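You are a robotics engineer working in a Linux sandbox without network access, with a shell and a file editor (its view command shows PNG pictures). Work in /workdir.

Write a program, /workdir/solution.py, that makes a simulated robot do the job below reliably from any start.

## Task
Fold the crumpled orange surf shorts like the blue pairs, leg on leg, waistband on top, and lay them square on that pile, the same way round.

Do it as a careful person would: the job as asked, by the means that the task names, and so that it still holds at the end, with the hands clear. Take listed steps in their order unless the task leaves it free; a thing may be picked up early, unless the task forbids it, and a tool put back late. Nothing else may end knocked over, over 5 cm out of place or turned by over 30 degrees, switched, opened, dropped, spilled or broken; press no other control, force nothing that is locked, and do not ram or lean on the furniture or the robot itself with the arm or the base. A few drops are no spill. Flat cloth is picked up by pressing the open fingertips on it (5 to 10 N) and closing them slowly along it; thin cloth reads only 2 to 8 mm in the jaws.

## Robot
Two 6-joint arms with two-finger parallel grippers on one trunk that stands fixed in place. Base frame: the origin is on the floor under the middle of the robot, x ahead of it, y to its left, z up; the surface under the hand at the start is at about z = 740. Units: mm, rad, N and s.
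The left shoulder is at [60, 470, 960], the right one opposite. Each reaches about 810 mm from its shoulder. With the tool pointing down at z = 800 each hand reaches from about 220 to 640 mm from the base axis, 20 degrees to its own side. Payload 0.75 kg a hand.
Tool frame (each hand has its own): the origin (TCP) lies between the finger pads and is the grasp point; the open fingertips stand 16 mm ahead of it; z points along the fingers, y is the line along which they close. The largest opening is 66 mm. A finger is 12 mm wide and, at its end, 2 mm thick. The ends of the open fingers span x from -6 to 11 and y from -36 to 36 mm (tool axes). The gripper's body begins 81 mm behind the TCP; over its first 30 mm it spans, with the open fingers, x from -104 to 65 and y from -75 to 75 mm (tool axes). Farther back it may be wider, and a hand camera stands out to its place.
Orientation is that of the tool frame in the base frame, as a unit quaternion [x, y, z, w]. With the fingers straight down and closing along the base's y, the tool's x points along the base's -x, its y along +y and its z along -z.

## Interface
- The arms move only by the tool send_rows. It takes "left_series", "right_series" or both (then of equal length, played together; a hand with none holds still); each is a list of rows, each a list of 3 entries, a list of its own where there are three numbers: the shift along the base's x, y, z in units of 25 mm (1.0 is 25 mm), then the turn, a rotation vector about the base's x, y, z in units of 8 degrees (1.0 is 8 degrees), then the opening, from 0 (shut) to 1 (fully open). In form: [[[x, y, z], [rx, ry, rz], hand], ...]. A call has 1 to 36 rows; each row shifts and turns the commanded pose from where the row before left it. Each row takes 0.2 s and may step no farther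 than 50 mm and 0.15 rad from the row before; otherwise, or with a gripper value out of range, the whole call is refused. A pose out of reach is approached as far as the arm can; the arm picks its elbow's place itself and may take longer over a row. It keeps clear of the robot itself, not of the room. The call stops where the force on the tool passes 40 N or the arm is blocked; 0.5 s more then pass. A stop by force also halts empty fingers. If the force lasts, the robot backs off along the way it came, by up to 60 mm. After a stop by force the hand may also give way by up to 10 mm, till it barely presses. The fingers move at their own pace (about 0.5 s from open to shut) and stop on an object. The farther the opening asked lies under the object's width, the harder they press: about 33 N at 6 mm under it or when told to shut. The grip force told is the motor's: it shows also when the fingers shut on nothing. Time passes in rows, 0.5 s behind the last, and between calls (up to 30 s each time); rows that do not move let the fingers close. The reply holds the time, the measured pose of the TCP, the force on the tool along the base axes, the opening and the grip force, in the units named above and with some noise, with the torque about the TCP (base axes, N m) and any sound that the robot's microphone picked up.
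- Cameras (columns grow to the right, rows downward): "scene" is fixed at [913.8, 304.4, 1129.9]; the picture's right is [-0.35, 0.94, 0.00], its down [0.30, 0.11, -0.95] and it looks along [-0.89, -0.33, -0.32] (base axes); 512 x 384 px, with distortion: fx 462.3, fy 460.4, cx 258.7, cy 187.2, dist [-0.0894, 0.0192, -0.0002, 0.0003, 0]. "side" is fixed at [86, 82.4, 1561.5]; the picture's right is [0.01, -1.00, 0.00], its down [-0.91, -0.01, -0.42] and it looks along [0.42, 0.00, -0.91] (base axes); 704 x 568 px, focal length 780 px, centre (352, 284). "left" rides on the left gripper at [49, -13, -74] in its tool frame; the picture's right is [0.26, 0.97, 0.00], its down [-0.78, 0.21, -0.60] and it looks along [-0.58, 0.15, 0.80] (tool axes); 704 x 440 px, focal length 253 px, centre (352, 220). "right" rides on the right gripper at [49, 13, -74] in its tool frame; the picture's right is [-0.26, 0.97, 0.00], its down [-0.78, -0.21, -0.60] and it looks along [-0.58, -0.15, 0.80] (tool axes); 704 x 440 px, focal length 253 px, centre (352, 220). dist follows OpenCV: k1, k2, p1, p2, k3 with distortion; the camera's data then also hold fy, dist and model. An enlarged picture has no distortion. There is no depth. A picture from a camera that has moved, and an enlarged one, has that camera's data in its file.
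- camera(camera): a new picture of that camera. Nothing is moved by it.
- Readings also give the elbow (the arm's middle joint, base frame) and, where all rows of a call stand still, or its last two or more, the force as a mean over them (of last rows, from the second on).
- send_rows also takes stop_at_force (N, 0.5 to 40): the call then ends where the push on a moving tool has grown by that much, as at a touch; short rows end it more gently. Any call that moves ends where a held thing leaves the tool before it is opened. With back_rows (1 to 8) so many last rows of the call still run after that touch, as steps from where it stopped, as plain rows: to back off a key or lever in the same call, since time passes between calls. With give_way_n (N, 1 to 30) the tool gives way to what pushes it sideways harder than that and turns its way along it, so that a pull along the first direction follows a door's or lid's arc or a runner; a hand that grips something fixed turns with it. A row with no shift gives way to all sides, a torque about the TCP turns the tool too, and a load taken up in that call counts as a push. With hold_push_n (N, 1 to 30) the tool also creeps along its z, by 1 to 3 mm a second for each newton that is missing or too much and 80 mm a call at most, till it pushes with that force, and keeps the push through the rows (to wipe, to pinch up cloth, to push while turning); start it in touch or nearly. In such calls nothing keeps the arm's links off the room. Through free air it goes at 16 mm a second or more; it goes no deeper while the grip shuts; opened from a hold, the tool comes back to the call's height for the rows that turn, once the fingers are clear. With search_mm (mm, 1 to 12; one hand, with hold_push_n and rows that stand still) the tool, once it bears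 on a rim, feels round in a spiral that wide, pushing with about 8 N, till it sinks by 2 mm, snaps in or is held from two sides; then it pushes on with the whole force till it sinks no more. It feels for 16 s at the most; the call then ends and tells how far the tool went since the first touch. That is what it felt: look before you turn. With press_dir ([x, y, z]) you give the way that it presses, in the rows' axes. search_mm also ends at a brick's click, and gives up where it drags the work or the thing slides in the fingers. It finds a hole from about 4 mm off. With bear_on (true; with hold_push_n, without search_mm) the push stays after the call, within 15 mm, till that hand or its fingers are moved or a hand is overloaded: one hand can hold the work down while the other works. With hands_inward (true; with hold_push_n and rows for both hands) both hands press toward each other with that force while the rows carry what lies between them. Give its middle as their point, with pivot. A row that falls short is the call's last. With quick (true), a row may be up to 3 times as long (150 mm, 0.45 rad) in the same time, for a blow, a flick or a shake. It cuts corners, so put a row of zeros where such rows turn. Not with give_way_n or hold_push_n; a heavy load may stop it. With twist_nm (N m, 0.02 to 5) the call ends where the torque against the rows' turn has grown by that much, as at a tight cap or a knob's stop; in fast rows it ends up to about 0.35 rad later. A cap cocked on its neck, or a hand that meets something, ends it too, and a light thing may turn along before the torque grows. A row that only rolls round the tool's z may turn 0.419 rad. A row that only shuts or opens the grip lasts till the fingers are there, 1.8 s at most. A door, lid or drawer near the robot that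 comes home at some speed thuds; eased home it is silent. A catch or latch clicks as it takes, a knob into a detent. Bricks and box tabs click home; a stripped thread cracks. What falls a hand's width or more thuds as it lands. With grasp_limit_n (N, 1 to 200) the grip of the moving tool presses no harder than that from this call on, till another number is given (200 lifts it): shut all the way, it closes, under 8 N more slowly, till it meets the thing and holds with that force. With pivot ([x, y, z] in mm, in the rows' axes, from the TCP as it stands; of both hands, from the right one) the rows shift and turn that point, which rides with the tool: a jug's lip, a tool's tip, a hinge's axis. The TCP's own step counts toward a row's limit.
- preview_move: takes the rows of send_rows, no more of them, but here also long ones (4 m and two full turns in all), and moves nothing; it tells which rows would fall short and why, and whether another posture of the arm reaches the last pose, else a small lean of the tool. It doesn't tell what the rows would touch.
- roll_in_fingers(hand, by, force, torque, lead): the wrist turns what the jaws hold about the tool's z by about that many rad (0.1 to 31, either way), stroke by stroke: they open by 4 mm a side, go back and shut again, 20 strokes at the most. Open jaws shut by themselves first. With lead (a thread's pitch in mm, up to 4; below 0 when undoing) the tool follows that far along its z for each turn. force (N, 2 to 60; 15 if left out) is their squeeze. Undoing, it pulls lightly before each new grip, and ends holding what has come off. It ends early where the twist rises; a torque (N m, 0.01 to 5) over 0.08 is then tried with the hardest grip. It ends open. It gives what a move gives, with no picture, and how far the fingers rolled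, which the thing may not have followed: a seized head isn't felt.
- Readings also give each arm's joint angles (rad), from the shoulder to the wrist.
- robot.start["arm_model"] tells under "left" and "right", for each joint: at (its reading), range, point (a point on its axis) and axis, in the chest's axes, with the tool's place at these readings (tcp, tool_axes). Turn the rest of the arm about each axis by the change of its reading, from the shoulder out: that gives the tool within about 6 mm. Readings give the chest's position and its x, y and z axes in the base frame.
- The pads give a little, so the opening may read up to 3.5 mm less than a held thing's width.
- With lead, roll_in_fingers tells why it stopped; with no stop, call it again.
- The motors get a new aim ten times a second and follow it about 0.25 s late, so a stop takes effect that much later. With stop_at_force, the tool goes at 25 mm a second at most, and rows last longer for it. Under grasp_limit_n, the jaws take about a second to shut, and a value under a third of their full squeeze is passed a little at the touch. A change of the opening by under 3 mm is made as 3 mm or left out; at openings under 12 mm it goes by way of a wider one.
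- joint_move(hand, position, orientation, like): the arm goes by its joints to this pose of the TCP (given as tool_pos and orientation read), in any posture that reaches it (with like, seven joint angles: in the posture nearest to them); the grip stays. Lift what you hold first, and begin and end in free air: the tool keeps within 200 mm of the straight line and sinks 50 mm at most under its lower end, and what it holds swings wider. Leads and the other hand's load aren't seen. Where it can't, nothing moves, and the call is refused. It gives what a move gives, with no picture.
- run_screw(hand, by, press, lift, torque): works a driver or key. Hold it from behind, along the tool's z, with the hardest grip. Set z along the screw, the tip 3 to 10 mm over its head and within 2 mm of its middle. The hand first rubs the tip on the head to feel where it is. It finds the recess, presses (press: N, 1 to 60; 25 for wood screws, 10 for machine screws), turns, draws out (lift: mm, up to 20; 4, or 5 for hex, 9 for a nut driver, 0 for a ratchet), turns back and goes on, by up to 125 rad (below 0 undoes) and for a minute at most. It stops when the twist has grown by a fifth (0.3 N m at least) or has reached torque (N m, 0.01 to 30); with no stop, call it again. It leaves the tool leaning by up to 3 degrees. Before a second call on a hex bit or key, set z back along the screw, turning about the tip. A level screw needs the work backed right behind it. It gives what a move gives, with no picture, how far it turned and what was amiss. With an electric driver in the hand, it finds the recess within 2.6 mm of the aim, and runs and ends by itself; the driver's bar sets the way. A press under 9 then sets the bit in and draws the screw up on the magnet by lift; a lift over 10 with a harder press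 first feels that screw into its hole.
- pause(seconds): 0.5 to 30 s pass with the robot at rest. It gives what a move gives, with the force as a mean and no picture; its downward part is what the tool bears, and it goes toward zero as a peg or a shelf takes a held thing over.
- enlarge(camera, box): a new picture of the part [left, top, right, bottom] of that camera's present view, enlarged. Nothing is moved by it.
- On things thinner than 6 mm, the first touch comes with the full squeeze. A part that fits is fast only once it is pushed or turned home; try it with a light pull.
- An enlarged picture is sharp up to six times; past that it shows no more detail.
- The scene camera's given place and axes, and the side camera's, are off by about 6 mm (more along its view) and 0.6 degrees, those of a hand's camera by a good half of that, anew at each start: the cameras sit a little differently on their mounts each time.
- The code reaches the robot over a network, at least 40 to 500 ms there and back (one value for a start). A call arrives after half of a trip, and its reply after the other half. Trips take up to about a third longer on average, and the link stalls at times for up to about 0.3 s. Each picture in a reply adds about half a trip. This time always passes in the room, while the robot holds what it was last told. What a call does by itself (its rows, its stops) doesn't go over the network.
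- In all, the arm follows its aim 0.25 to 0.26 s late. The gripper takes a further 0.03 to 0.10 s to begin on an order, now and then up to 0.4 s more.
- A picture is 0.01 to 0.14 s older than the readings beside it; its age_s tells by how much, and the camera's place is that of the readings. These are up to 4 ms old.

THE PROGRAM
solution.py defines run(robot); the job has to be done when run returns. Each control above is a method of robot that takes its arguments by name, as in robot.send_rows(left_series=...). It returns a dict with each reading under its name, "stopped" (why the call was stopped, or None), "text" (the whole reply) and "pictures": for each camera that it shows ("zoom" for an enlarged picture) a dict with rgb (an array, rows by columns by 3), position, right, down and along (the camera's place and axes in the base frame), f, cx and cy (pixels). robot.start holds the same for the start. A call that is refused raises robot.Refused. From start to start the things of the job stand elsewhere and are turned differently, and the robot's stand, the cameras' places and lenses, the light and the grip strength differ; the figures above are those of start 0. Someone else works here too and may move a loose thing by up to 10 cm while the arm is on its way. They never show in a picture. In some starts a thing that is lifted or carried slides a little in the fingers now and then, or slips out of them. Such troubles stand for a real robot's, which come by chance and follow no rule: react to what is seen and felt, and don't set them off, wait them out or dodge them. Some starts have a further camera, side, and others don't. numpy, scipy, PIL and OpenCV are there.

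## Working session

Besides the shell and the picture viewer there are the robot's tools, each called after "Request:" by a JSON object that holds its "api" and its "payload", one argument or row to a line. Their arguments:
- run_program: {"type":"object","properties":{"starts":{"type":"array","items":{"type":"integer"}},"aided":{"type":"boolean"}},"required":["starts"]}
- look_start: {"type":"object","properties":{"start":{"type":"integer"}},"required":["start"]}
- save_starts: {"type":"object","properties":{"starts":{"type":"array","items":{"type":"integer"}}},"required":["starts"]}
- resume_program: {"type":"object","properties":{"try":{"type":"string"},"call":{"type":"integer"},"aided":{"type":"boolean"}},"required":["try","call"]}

Start 0 reads:
time: 0.0
left_tool_pos: [352.9, 224.6, 1040.4]
left_orientation: [0.002, 1.0, 0.007, -0.008]
left_force: [-0.1, -0.7, -0.6]
left_ft_torque: [-0.01, -0.02, 0.0]
left_opening: 65.9
left_grip_force: 0.2
left_joint angles: [0.698, 0.091, 0.0, 1.524, 0.0, 1.548, 0.695]
left_elbow: [126.0, 414.0, 1253.0]
right_tool_pos: [344.4, -73.5, 999.5]
right_orientation: [-0.003, 1.0, -0.01, -0.006]
right_force: [-0.1, 0.2, -0.3]
right_ft_torque: [0.0, -0.01, -0.02]
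right_opening: 65.9
right_grip_force: 0.2
right_joint angles: [0.949, 0.485, 0.0, 1.08, 0.0, 1.599, 0.942]
right_elbow: [172.1, -313.9, 1198.0]
chest position: [0.2, 0.1, 960.0]
chest axes: [[1.0, 0.0, 0.0], [0.0, 1.0, 0.0], [0.0, 0.0, 1.0]]
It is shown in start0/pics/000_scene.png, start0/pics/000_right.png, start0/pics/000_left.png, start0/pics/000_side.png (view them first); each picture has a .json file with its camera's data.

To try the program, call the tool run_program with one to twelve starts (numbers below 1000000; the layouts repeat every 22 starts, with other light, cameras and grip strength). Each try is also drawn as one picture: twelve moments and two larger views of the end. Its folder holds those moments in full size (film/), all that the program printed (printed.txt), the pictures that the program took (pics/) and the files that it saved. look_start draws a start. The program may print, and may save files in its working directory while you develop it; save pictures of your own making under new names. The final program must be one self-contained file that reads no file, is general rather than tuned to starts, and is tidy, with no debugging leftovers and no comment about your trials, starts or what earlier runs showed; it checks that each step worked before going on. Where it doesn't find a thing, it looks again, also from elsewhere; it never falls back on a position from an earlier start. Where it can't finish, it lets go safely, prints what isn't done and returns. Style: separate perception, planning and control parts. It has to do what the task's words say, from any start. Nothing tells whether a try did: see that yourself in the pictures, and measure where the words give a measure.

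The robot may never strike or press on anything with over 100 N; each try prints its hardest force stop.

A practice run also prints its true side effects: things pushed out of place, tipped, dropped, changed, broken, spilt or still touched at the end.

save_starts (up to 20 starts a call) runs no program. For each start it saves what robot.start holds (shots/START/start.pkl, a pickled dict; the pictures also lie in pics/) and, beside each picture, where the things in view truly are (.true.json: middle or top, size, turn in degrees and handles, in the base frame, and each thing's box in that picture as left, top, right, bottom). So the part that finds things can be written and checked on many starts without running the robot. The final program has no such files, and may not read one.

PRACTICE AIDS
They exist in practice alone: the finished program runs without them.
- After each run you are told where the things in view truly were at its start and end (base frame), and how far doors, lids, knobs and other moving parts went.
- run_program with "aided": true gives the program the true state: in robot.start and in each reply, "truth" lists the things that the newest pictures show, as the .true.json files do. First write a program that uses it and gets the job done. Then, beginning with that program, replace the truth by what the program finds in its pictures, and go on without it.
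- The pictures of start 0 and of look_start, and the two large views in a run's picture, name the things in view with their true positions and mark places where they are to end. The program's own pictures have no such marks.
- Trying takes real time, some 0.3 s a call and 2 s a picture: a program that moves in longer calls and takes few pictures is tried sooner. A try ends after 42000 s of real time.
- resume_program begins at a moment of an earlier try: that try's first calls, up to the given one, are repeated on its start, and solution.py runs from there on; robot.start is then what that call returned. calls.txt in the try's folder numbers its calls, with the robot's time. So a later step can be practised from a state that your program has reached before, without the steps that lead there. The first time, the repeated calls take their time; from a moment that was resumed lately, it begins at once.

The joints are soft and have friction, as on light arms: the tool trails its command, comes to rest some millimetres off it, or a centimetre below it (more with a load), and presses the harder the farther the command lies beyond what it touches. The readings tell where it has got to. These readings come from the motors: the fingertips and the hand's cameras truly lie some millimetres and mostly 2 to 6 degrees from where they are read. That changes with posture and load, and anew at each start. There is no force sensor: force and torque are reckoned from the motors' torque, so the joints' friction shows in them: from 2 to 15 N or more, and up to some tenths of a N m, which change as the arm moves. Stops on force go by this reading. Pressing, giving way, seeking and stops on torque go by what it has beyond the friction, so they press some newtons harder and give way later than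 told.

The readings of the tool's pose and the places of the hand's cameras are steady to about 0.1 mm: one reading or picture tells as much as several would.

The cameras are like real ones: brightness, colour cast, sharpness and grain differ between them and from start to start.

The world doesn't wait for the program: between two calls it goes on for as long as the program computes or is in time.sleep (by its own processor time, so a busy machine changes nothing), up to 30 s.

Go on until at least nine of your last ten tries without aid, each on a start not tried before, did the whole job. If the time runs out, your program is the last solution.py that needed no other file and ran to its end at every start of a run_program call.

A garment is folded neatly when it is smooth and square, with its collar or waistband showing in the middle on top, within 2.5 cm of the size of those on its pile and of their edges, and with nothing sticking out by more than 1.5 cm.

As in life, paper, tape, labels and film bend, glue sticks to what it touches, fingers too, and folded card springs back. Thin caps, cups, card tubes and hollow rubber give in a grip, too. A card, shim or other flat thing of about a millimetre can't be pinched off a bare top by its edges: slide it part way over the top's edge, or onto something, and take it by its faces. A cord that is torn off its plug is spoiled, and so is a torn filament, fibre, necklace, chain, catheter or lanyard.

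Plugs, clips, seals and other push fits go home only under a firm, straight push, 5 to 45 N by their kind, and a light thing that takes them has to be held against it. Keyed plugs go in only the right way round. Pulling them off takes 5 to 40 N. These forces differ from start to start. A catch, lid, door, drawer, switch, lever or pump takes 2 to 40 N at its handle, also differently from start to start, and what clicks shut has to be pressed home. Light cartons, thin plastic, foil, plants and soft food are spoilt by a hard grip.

```bash
cd /workdir; ls -laR . | head -50; cat start0/pics/*.json; nproc; free -g; python3 -c "import numpy, scipy, cv2, PIL; print(numpy.__version__, scipy.__version__, cv2.__version__, PIL.__version__)"; python3 --version; pip list 2>/dev/null
```

```text
.:
total 16
drwxr-xr-x  4 agent agent 4096 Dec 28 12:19 .
drwxr-xr-x 22 root  root  4096 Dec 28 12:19 ..
drwxr-xr-x  2 agent agent 4096 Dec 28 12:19 pics
drwxr-xr-x  3 agent agent 4096 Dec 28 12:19 start0

./pics:
total 8
drwxr-xr-x 2 agent agent 4096 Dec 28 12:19 .
drwxr-xr-x 4 agent agent 4096 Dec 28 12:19 ..

./start0:
total 12
drwxr-xr-x 3 agent agent 4096 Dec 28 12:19 .
drwxr-xr-x 4 agent agent 4096 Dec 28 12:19 ..
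drwxr-xr-x 2 agent agent 4096 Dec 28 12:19 pics

./start0/pics:
total 1760
drwxr-xr-x 2 agent agent   4096 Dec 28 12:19 .
drwxr-xr-x 3 agent agent   4096 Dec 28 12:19 ..
-rw-r--r-- 1 agent agent    195 Jan  1  1970 000_left.json
-rw-r--r-- 1 agent agent 432734 Jan  1  1970 000_left.png
-rw-r--r-- 1 agent agent    198 Jan  1  1970 000_right.json
-rw-r--r-- 1 agent agent 474664 Jan  1  1970 000_right.png
-rw-r--r-- 1 agent agent    274 Jan  1  1970 000_scene.json
-rw-r--r-- 1 agent agent 287856 Jan  1  1970 000_scene.png
-rw-r--r-- 1 agent agent    191 Jan  1  1970 000_side.json
-rw-r--r-- 1 agent agent 577196 Jan  1  1970 000_side.png
{"position": [305.7, 211.1, 1114.6], "right": [-0.2525, 0.9675, 0.0167], "down": [0.7853, 0.1948, 0.5877], "along": [0.5653, 0.1615, -0.809], "f": 252.9, "cx": 352.0, "cy": 220.0, "age_s": 0.032}{"position": [296.0, -59.3, 1073.6], "right": [0.2509, 0.9677, -0.0223], "down": [0.7845, -0.1899, 0.5904], "along": [0.5671, -0.1656, -0.8068], "f": 252.9, "cx": 352.0, "cy": 220.0, "age_s": 0.035}{"position": [913.8, 304.4, 1129.9], "right": [-0.3473, 0.9377, 0.0], "down": [0.2996, 0.111, -0.9476], "along": [-0.8886, -0.3291, -0.3195], "f": 462.3, "cx": 258.7, "cy": 187.2, "fy": 460.4, "dist": [-0.0894, 0.0192, -0.0002, 0.0003, 0], "model": "radial", "age_s": 0.093}{"position": [86.0, 82.4, 1561.5], "right": [0.0079, -1.0, 0.0], "down": [-0.9078, -0.0072, -0.4193], "along": [0.4193, 0.0033, -0.9079], "f": 780.3, "cx": 352.0, "cy": 284.0, "age_s": 0.071}2
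               total        used        free      shared  buff/cache   available
Mem:               3           0           3           0           0           3
Swap:              0           0           0
2.3.5 1.16.1 4.12.0 12.3.0
Python 3.13.15
```

View /workdir/start0/pics/000_scene.png

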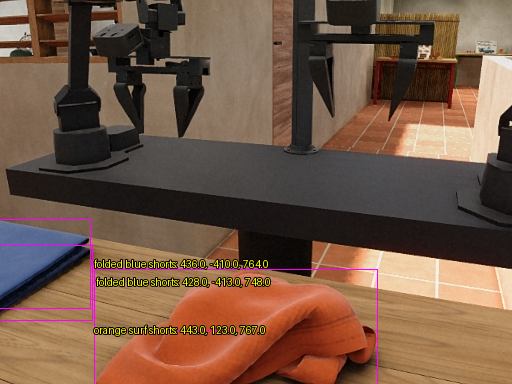

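View /workdir/start0/pics/000_side.png

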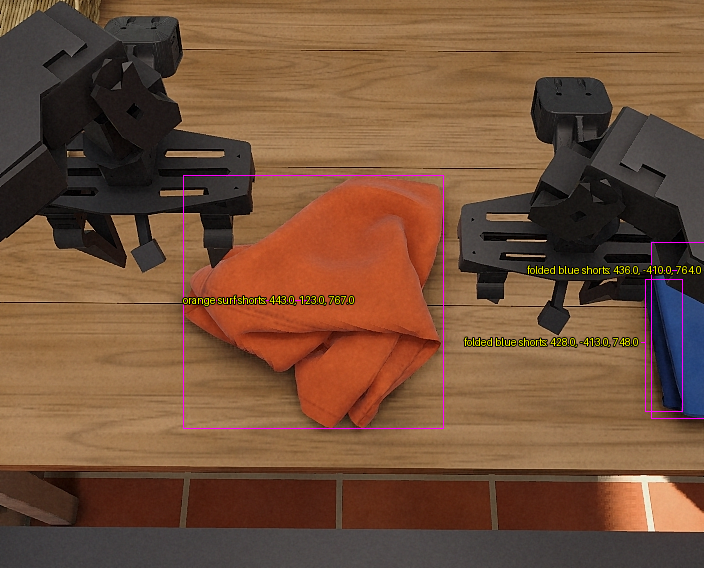

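View /workdir/start0/pics/000_left.png

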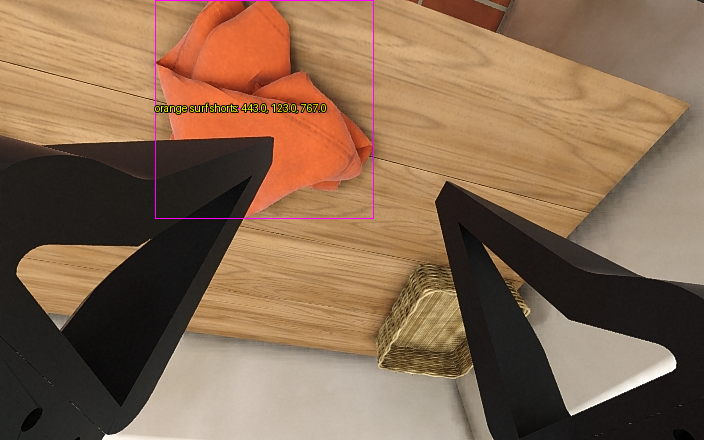

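View /workdir/start0/pics/000_right.png

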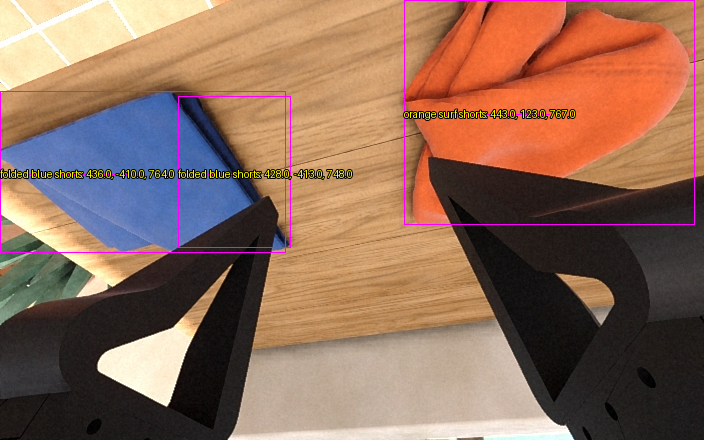

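Request:
{"api": "save_starts", "payload": {
  "starts": [0,1,2,3,4,5,6,7,8,9,10,11,12,13,14,15,16,17,18,19]
}}

```text
shots/0: start.pkl, pics/000_scene.true.json, pics/000_right.true.json, pics/000_left.true.json, pics/000_side.true.json
shots/1: start.pkl, pics/000_scene.true.json, pics/000_right.true.json, pics/000_left.true.json, pics/000_side.true.json
shots/2: start.pkl, pics/000_scene.true.json, pics/000_right.true.json, pics/000_left.true.json, pics/000_side.true.json
shots/3: start.pkl, pics/000_scene.true.json, pics/000_right.true.json, pics/000_left.true.json, pics/000_side.true.json
shots/4: start.pkl, pics/000_scene.true.json, pics/000_right.true.json, pics/000_left.true.json, pics/000_side.true.json
shots/5: start.pkl, pics/000_scene.true.json, pics/000_right.true.json, pics/000_left.true.json, pics/000_side.true.json
shots/6: start.pkl, pics/000_scene.true.json, pics/000_right.true.json, pics/000_left.true.json, pics/000_side.true.json
shots/7: start.pkl, pics/000_scene.true.json, pics/000_right.true.json, pics/000_left.true.json, pics/000_side.true.json
shots/8: start.pkl, pics/000_scene.true.json, pics/000_right.true.json, pics/000_left.true.json, pics/000_side.true.json
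shots/9: start.pkl, pics/000_scene.true.json, pics/000_right.true.json, pics/000_left.true.json, pics/000_side.true.json
shots/10: start.pkl, pics/000_scene.true.json, pics/000_right.true.json, pics/000_left.true.json, pics/000_side.true.json
shots/11: start.pkl, pics/000_scene.true.json, pics/000_right.true.json, pics/000_left.true.json, pics/000_side.true.json
shots/12: start.pkl, pics/000_scene.true.json, pics/000_right.true.json, pics/000_left.true.json, pics/000_side.true.json
shots/13: start.pkl, pics/000_scene.true.json, pics/000_right.true.json, pics/000_left.true.json, pics/000_side.true.json
shots/14: start.pkl, pics/000_scene.true.json, pics/000_right.true.json, pics/000_left.true.json, pics/000_side.true.json
shots/15: start.pkl, pics/000_scene.true.json, pics/000_right.true.json, pics/000_left.true.json, pics/000_side.true.json
shots/16: start.pkl, pics/000_scene.true.json, pics/000_right.true.json, pics/000_left.true.json, pics/000_side.true.json
shots/17: start.pkl, pics/000_scene.true.json, pics/000_right.true.json, pics/000_left.true.json, pics/000_side.true.json
shots/18: start.pkl, pics/000_scene.true.json, pics/000_right.true.json, pics/000_left.true.json, pics/000_side.true.json
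shots/19: start.pkl, pics/000_scene.true.json, pics/000_right.true.json, pics/000_left.true.json, pics/000_side.true.json
```

Request:
{"api": "look_start", "payload": {
  "start": 1
}}

```text
time: 0.0
left_tool_pos: [306.5, 177.3, 1060.3]
left_orientation: [0.002, 1.0, 0.008, -0.007]
left_force: [0.4, 0.8, -0.5]
left_ft_torque: [0.0, -0.01, 0.02]
left_opening: 66.1
left_grip_force: 0.0
left_joint angles: [0.871, 0.093, 0.0, 1.456, 0.0, 1.616, 0.867]
left_elbow: [115.9, 402.9, 1253.2]
right_tool_pos: [277.6, -78.5, 1062.3]
right_orientation: [-0.003, 1.0, -0.009, -0.005]
right_force: [-0.3, -0.1, 0.0]
right_ft_torque: [0.03, 0.02, -0.01]
right_opening: 66.1
right_grip_force: 0.2
right_joint angles: [1.063, 0.333, 0.0, 1.11, 0.002, 1.717, 1.054]
right_elbow: [135.0, -335.0, 1223.9]
chest position: [-0.2, -0.1, 960.0]
chest axes: [[1.0, 0.0, 0.0], [0.0, 1.0, 0.0], [0.0, 0.0, 1.0]]
pictures: runs/002_start1/pics/000_scene.png, runs/002_start1/pics/000_right.png, runs/002_start1/pics/000_left.png, runs/002_start1/pics/000_side.png
```

Request:
{"api": "save_starts", "payload": {
  "starts": [20,21,22,23,24,25,26,27,28,29,30,31,32,33,34,35,36,37,38,39]
}}

```text
shots/20: start.pkl, pics/000_scene.true.json, pics/000_right.true.json, pics/000_left.true.json, pics/000_side.true.json
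shots/21: start.pkl, pics/000_scene.true.json, pics/000_right.true.json, pics/000_left.true.json, pics/000_side.true.json
shots/22: start.pkl, pics/000_scene.true.json, pics/000_right.true.json, pics/000_left.true.json, pics/000_side.true.json
shots/23: start.pkl, pics/000_scene.true.json, pics/000_right.true.json, pics/000_left.true.json, pics/000_side.true.json
shots/24: start.pkl, pics/000_scene.true.json, pics/000_right.true.json, pics/000_left.true.json, pics/000_side.true.json
shots/25: start.pkl, pics/000_scene.true.json, pics/000_right.true.json, pics/000_left.true.json, pics/000_side.true.json
shots/26: start.pkl, pics/000_scene.true.json, pics/000_right.true.json, pics/000_left.true.json, pics/000_side.true.json
shots/27: start.pkl, pics/000_scene.true.json, pics/000_right.true.json, pics/000_left.true.json, pics/000_side.true.json
shots/28: start.pkl, pics/000_scene.true.json, pics/000_right.true.json, pics/000_left.true.json, pics/000_side.true.json
shots/29: start.pkl, pics/000_scene.true.json, pics/000_right.true.json, pics/000_left.true.json, pics/000_side.true.json
shots/30: start.pkl, pics/000_scene.true.json, pics/000_right.true.json, pics/000_left.true.json, pics/000_side.true.json
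shots/31: start.pkl, pics/000_scene.true.json, pics/000_right.true.json, pics/000_left.true.json, pics/000_side.true.json
shots/32: start.pkl, pics/000_scene.true.json, pics/000_right.true.json, pics/000_left.true.json, pics/000_side.true.json
shots/33: start.pkl, pics/000_scene.true.json, pics/000_right.true.json, pics/000_left.true.json, pics/000_side.true.json
shots/34: start.pkl, pics/000_scene.true.json, pics/000_right.true.json, pics/000_left.true.json, pics/000_side.true.json
shots/35: start.pkl, pics/000_scene.true.json, pics/000_right.true.json, pics/000_left.true.json, pics/000_side.true.json
shots/36: start.pkl, pics/000_scene.true.json, pics/000_right.true.json, pics/000_left.true.json, pics/000_side.true.json
shots/37: start.pkl, pics/000_scene.true.json, pics/000_right.true.json, pics/000_left.true.json, pics/000_side.true.json
shots/38: start.pkl, pics/000_scene.true.json, pics/000_right.true.json, pics/000_left.true.json, pics/000_side.true.json
shots/39: start.pkl, pics/000_scene.true.json, pics/000_right.true.json, pics/000_left.true.json, pics/000_side.true.json
```

```bash
cd /workdir; python3 -c "
import sys,os,site
print(site.getsitepackages())
for p in site.getsitepackages(): print(sorted(os.listdir(p)))
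"; python3 -c "
import pickle,json
for i in range(40):
    s=pickle.load(open(f'shots/{i}/start.pkl','rb'))
    t=json.load(open(f'shots/{i}/pics/000_scene.true.json'))
    print(i,list(s['pictures']), [ (x['name'][:8],x['centre'],x.get('size'),x.get('yaw'),x.get('lies_open'),x.get('foot_top_z')) for x in t['things']])
"
```

```text
['OpenGL', 'PIL', '__pycache__', 'absl', 'absl_py-2.2.2.dist-info', 'etils', 'etils-1.12.0.dist-info', 'fsspec', 'fsspec-2024.12.0.dist-info', 'glfw', 'glfw-2.10.0.dist-info', 'importlib_resources', 'importlib_resources-6.4.4.dist-info', 'mujoco', 'mujoco-3.10.0.dist-info', 'mujoco.libs', 'numpy', 'numpy-2.3.5.dist-info', 'numpy.libs', 'pillow-12.3.0.dist-info', 'pillow.libs', 'pyopengl-3.1.10.dist-info', 'scipy', 'scipy-1.16.1.dist-info', 'scipy.libs', 'typing_extensions-4.15.0.dist-info', 'typing_extensions.py', 'zipp', 'zipp-3.21.0.dist-info']
0 ['scene', 'right', 'left', 'side'] [('orange s', [443.0, 123.0, 767.0], None, None, 0.24, None), ('folded b', [436.0, -410.0, 764.0], [317.0, 278.0, 16.0], -89.0, None, [756.0, 772.0]), ('folded b', [428.0, -413.0, 748.0], [317.0, 278.0, 16.0], -91.0, None, [737.0, 758.0])]
1 ['scene', 'right', 'left', 'side'] [('orange s', [471.0, 75.0, 767.0], None, None, 0.24, None)]
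2 ['scene', 'right', 'left', 'side'] [('orange s', [464.0, 117.0, 767.0], None, None, 0.24, None), ('folded b', [436.0, -410.0, 764.0], [317.0, 278.0, 16.0], -89.0, None, [756.0, 772.0]), ('folded b', [428.0, -413.0, 748.0], [317.0, 278.0, 16.0], -91.0, None, [737.0, 758.0]), ('shallow ', [770.0, 550.0, 775.0], [230.0, 300.0, 70.0], -90.0, None, [740.0, 810.0])]
3 ['scene', 'right', 'left', 'side'] [('orange s', [474.0, 66.0, 767.0], None, None, 0.24, None), ('folded b', [436.0, -360.0, 764.0], [317.0, 278.0, 16.0], -89.0, None, [756.0, 772.0]), ('folded b', [428.0, -363.0, 748.0], [317.0, 278.0, 16.0], -91.0, None, [737.0, 758.0])]
4 ['scene', 'right', 'left', 'side'] [('orange s', [513.0, 61.0, 767.0], None, None, 0.24, None), ('folded b', [436.0, -410.0, 764.0], [317.0, 278.0, 16.0], -89.0, None, [756.0, 772.0]), ('folded b', [428.0, -413.0, 748.0], [317.0, 278.0, 16.0], -91.0, None, [737.0, 758.0])]
5 ['scene', 'right', 'left', 'side'] [('orange s', [480.0, 6.0, 767.0], None, None, 0.24, None), ('folded b', [436.0, -410.0, 764.0], [317.0, 278.0, 16.0], -89.0, None, [756.0, 772.0]), ('folded b', [428.0, -413.0, 748.0], [317.0, 278.0, 16.0], -91.0, None, [737.0, 758.0])]
6 ['scene', 'right', 'left', 'side'] [('orange s', [447.0, 39.0, 767.0], None, None, 0.24, None)]
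7 ['scene', 'right', 'left', 'side'] [('orange s', [488.0, 18.0, 767.0], None, None, 0.24, None), ('folded b', [436.0, -410.0, 764.0], [317.0, 278.0, 16.0], -89.0, None, [756.0, 772.0]), ('folded b', [428.0, -413.0, 748.0], [317.0, 278.0, 16.0], -91.0, None, [737.0, 758.0])]
8 ['scene', 'right', 'left', 'side'] [('orange s', [451.0, 93.0, 767.0], None, None, 0.24, None), ('folded b', [436.0, -410.0, 764.0], [317.0, 278.0, 16.0], -89.0, None, [756.0, 772.0]), ('folded b', [428.0, -413.0, 748.0], [317.0, 278.0, 16.0], -91.0, None, [737.0, 758.0])]
9 ['scene', 'right', 'left', 'side'] [('orange s', [478.0, 160.0, 767.0], None, None, 0.24, None), ('folded b', [436.0, -310.0, 764.0], [317.0, 278.0, 16.0], -89.0, None, [756.0, 772.0]), ('folded b', [428.0, -313.0, 748.0], [317.0, 278.0, 16.0], -91.0, None, [737.0, 758.0])]
10 ['scene', 'right', 'left', 'side'] [('orange s', [464.0, 24.0, 767.0], None, None, 0.24, None)]
11 ['scene', 'right', 'left', 'side'] [('orange s', [469.0, 63.0, 767.0], None, None, 0.24, None), ('folded b', [436.0, -410.0, 764.0], [317.0, 278.0, 16.0], -89.0, None, [756.0, 772.0]), ('folded b', [428.0, -413.0, 748.0], [317.0, 278.0, 16.0], -91.0, None, [737.0, 758.0])]
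12 ['scene', 'right', 'left', 'side'] [('orange s', [491.0, 3.0, 767.0], None, None, 0.24, None), ('folded b', [436.0, -410.0, 764.0], [317.0, 278.0, 16.0], -89.0, None, [756.0, 772.0]), ('folded b', [428.0, -413.0, 748.0], [317.0, 278.0, 16.0], -91.0, None, [737.0, 758.0])]
13 ['scene', 'right', 'left', 'side'] [('orange s', [498.0, 135.0, 767.0], None, None, 0.24, None), ('folded b', [486.0, -360.0, 764.0], [317.0, 278.0, 16.0], -89.0, None, [756.0, 772.0]), ('folded b', [478.0, -363.0, 748.0], [317.0, 278.0, 16.0], -91.0, None, [737.0, 758.0])]
14 ['scene', 'right', 'left', 'side'] [('orange s', [448.0, 134.0, 767.0], None, None, 0.24, None), ('shallow ', [770.0, 550.0, 775.0], [230.0, 300.0, 70.0], -90.0, None, [740.0, 810.0])]
15 ['scene', 'right', 'left', 'side'] [('orange s', [465.0, 72.0, 767.0], None, None, 0.24, None), ('folded b', [436.0, -410.0, 764.0], [317.0, 278.0, 16.0], -89.0, None, [756.0, 772.0]), ('folded b', [428.0, -413.0, 748.0], [317.0, 278.0, 16.0], -91.0, None, [737.0, 758.0])]
16 ['scene', 'right', 'left', 'side'] [('orange s', [455.0, 94.0, 767.0], None, None, 0.24, None), ('folded b', [436.0, -410.0, 764.0], [317.0, 278.0, 16.0], -89.0, None, [756.0, 772.0]), ('folded b', [428.0, -413.0, 748.0], [317.0, 278.0, 16.0], -91.0, None, [737.0, 758.0])]
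17 ['scene', 'right', 'left', 'side'] [('orange s', [437.0, 127.0, 767.0], None, None, 0.24, None), ('folded b', [436.0, -310.0, 764.0], [317.0, 278.0, 16.0], -89.0, None, [756.0, 772.0]), ('folded b', [428.0, -313.0, 748.0], [317.0, 278.0, 16.0], -91.0, None, [737.0, 758.0])]
18 ['scene', 'right', 'left', 'side'] [('orange s', [476.0, 23.0, 767.0], None, None, 0.24, None), ('folded b', [436.0, -410.0, 764.0], [317.0, 278.0, 16.0], -89.0, None, [756.0, 772.0]), ('folded b', [428.0, -413.0, 748.0], [317.0, 278.0, 16.0], -91.0, None, [737.0, 758.0])]
19 ['scene', 'right', 'left', 'side'] [('orange s', [452.0, 200.0, 767.0], None, None, 0.24, None), ('folded b', [436.0, -310.0, 764.0], [317.0, 278.0, 16.0], -89.0, None, [756.0, 772.0]), ('folded b', [428.0, -313.0, 748.0], [317.0, 278.0, 16.0], -91.0, None, [737.0, 758.0])]
20 ['scene', 'right', 'left', 'side'] [('orange s', [452.0, 207.0, 767.0], None, None, 0.24, None), ('folded b', [436.0, -310.0, 764.0], [317.0, 278.0, 16.0], -89.0, None, [756.0, 772.0]), ('folded b', [428.0, -313.0, 748.0], [317.0, 278.0, 16.0], -91.0, None, [737.0, 758.0])]
21 ['scene', 'right', 'left', 'side'] [('orange s', [482.0, 81.0, 767.0], None, None, 0.24, None), ('folded b', [436.0, -360.0, 764.0], [317.0, 278.0, 16.0], -89.0, None, [756.0, 772.0]), ('folded b', [428.0, -363.0, 748.0], [317.0, 278.0, 16.0], -91.0, None, [737.0, 758.0])]
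22 ['scene', 'right', 'left', 'side'] [('orange s', [443.0, 123.0, 767.0], None, None, 0.24, None)]
23 ['scene', 'right', 'left', 'side'] [('orange s', [470.0, 75.0, 767.0], None, None, 0.24, None), ('folded b', [436.0, -410.0, 764.0], [317.0, 278.0, 16.0], -89.0, None, [756.0, 772.0]), ('folded b', [428.0, -413.0, 748.0], [317.0, 278.0, 16.0], -91.0, None, [737.0, 758.0])]
24 ['scene', 'right', 'left', 'side'] [('orange s', [464.0, 117.0, 767.0], None, None, 0.24, None)]
25 ['scene', 'right', 'left', 'side'] [('orange s', [474.0, 66.0, 767.0], None, None, 0.24, None), ('folded b', [436.0, -360.0, 764.0], [317.0, 278.0, 16.0], -89.0, None, [756.0, 772.0]), ('folded b', [428.0, -363.0, 748.0], [317.0, 278.0, 16.0], -91.0, None, [737.0, 758.0])]
26 ['scene', 'right', 'left', 'side'] [('orange s', [513.0, 61.0, 767.0], None, None, 0.24, None), ('folded b', [436.0, -410.0, 764.0], [317.0, 278.0, 16.0], -89.0, None, [756.0, 772.0]), ('folded b', [428.0, -413.0, 748.0], [317.0, 278.0, 16.0], -91.0, None, [737.0, 758.0])]
27 ['scene', 'right', 'left', 'side'] [('orange s', [480.0, 6.0, 767.0], None, None, 0.24, None), ('folded b', [436.0, -410.0, 764.0], [317.0, 278.0, 16.0], -89.0, None, [756.0, 772.0]), ('folded b', [428.0, -413.0, 748.0], [317.0, 278.0, 16.0], -91.0, None, [737.0, 758.0])]
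28 ['scene', 'right', 'left', 'side'] [('orange s', [447.0, 39.0, 767.0], None, None, 0.24, None), ('folded b', [436.0, -410.0, 764.0], [317.0, 278.0, 16.0], -89.0, None, [756.0, 772.0]), ('folded b', [428.0, -413.0, 748.0], [317.0, 278.0, 16.0], -91.0, None, [737.0, 758.0])]
29 ['scene', 'right', 'left', 'side'] [('orange s', [488.0, 18.0, 767.0], None, None, 0.24, None), ('folded b', [436.0, -410.0, 764.0], [317.0, 278.0, 16.0], -89.0, None, [756.0, 772.0]), ('folded b', [428.0, -413.0, 748.0], [317.0, 278.0, 16.0], -91.0, None, [737.0, 758.0])]
30 ['scene', 'right', 'left', 'side'] [('orange s', [451.0, 93.0, 767.0], None, None, 0.24, None), ('shallow ', [770.0, 550.0, 775.0], [230.0, 300.0, 70.0], -90.0, None, [740.0, 810.0]), ('folded b', [436.0, -410.0, 764.0], [317.0, 278.0, 16.0], -89.0, None, [756.0, 772.0]), ('folded b', [428.0, -413.0, 748.0], [317.0, 278.0, 16.0], -91.0, None, [737.0, 758.0])]
31 ['scene', 'right', 'left', 'side'] [('orange s', [478.0, 160.0, 767.0], None, None, 0.24, None), ('folded b', [436.0, -310.0, 764.0], [317.0, 278.0, 16.0], -89.0, None, [756.0, 772.0]), ('folded b', [428.0, -313.0, 748.0], [317.0, 278.0, 16.0], -91.0, None, [737.0, 758.0])]
32 ['scene', 'right', 'left', 'side'] [('orange s', [464.0, 25.0, 767.0], None, None, 0.24, None), ('folded b', [436.0, -410.0, 764.0], [317.0, 278.0, 16.0], -89.0, None, [756.0, 772.0]), ('folded b', [428.0, -413.0, 748.0], [317.0, 278.0, 16.0], -91.0, None, [737.0, 758.0])]
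33 ['scene', 'right', 'left', 'side'] [('orange s', [469.0, 63.0, 767.0], None, None, 0.24, None), ('folded b', [436.0, -410.0, 764.0], [317.0, 278.0, 16.0], -89.0, None, [756.0, 772.0]), ('folded b', [428.0, -413.0, 748.0], [317.0, 278.0, 16.0], -91.0, None, [737.0, 758.0])]
34 ['scene', 'right', 'left', 'side'] [('orange s', [491.0, 3.0, 767.0], None, None, 0.24, None), ('folded b', [436.0, -410.0, 764.0], [317.0, 278.0, 16.0], -89.0, None, [756.0, 772.0]), ('folded b', [428.0, -413.0, 748.0], [317.0, 278.0, 16.0], -91.0, None, [737.0, 758.0])]
35 ['scene', 'right', 'left', 'side'] [('orange s', [498.0, 135.0, 767.0], None, None, 0.24, None), ('folded b', [486.0, -360.0, 764.0], [317.0, 278.0, 16.0], -89.0, None, [756.0, 772.0]), ('folded b', [478.0, -363.0, 748.0], [317.0, 278.0, 16.0], -91.0, None, [737.0, 758.0])]
36 ['scene', 'right', 'left', 'side'] [('orange s', [448.0, 134.0, 767.0], None, None, 0.24, None)]
37 ['scene', 'right', 'left', 'side'] [('orange s', [465.0, 72.0, 767.0], None, None, 0.24, None), ('folded b', [436.0, -410.0, 764.0], [317.0, 278.0, 16.0], -89.0, None, [756.0, 772.0]), ('folded b', [428.0, -413.0, 748.0], [317.0, 278.0, 16.0], -91.0, None, [737.0, 758.0])]
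38 ['scene', 'right', 'left', 'side'] [('orange s', [455.0, 94.0, 767.0], None, None, 0.24, None), ('folded b', [436.0, -410.0, 764.0], [317.0, 278.0, 16.0], -89.0, None, [756.0, 772.0]), ('folded b', [428.0, -413.0, 748.0], [317.0, 278.0, 16.0], -91.0, None, [737.0, 758.0])]
39 ['scene', 'right', 'left', 'side'] [('orange s', [437.0, 127.0, 767.0], None, None, 0.24, None), ('folded b', [436.0, -310.0, 764.0], [317.0, 278.0, 16.0], -89.0, None, [756.0, 772.0]), ('folded b', [428.0, -313.0, 748.0], [317.0, 278.0, 16.0], -91.0, None, [737.0, 758.0])]
```

```bash
cd /workdir; mkdir -p tmp; cat > mont.py <<'E'
import sys,cv2,numpy as np
def mont(files,out,cols=4,w=480,labels=None):
    ims=[]
    for i,f in enumerate(files):
        im=cv2.imread(f) if isinstance(f,str) else f
        if im is None: im=np.zeros((100,100,3),np.uint8)
        im=cv2.resize(im,(w,int(im.shape[0]*w/im.shape[1])),interpolation=cv2.INTER_AREA)
        lab=labels[i] if labels else (f if isinstance(f,str) else str(i))
        cv2.putText(im,str(lab)[-40:],(4,14),0,0.45,(0,0,0),3);cv2.putText(im,str(lab)[-40:],(4,14),0,0.45,(255,255,255),1)
        ims.append(im)
    h=max(i.shape[0] for i in ims)
    rows=(len(ims)+cols-1)//cols
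    o=np.zeros((rows*h,cols*w,3),np.uint8)
    for i,im in enumerate(ims): o[i//cols*h:i//cols*h+im.shape[0],i%cols*w:i%cols*w+w]=im
    cv2.imwrite(out,o)
if __name__=='__main__':
    mont(sys.argv[4:],sys.argv[1],int(sys.argv[2]),int(sys.argv[3]))
E
python3 mont.py tmp/m1.png 5 380 $(for i in $(seq 0 21); do echo shots/$i/pics/000_side.png; done); python3 mont.py tmp/m2.png 5 380 $(for i in $(seq 0 21); do echo shots/$i/pics/000_scene.png; done)
```

```text
(no output)
```

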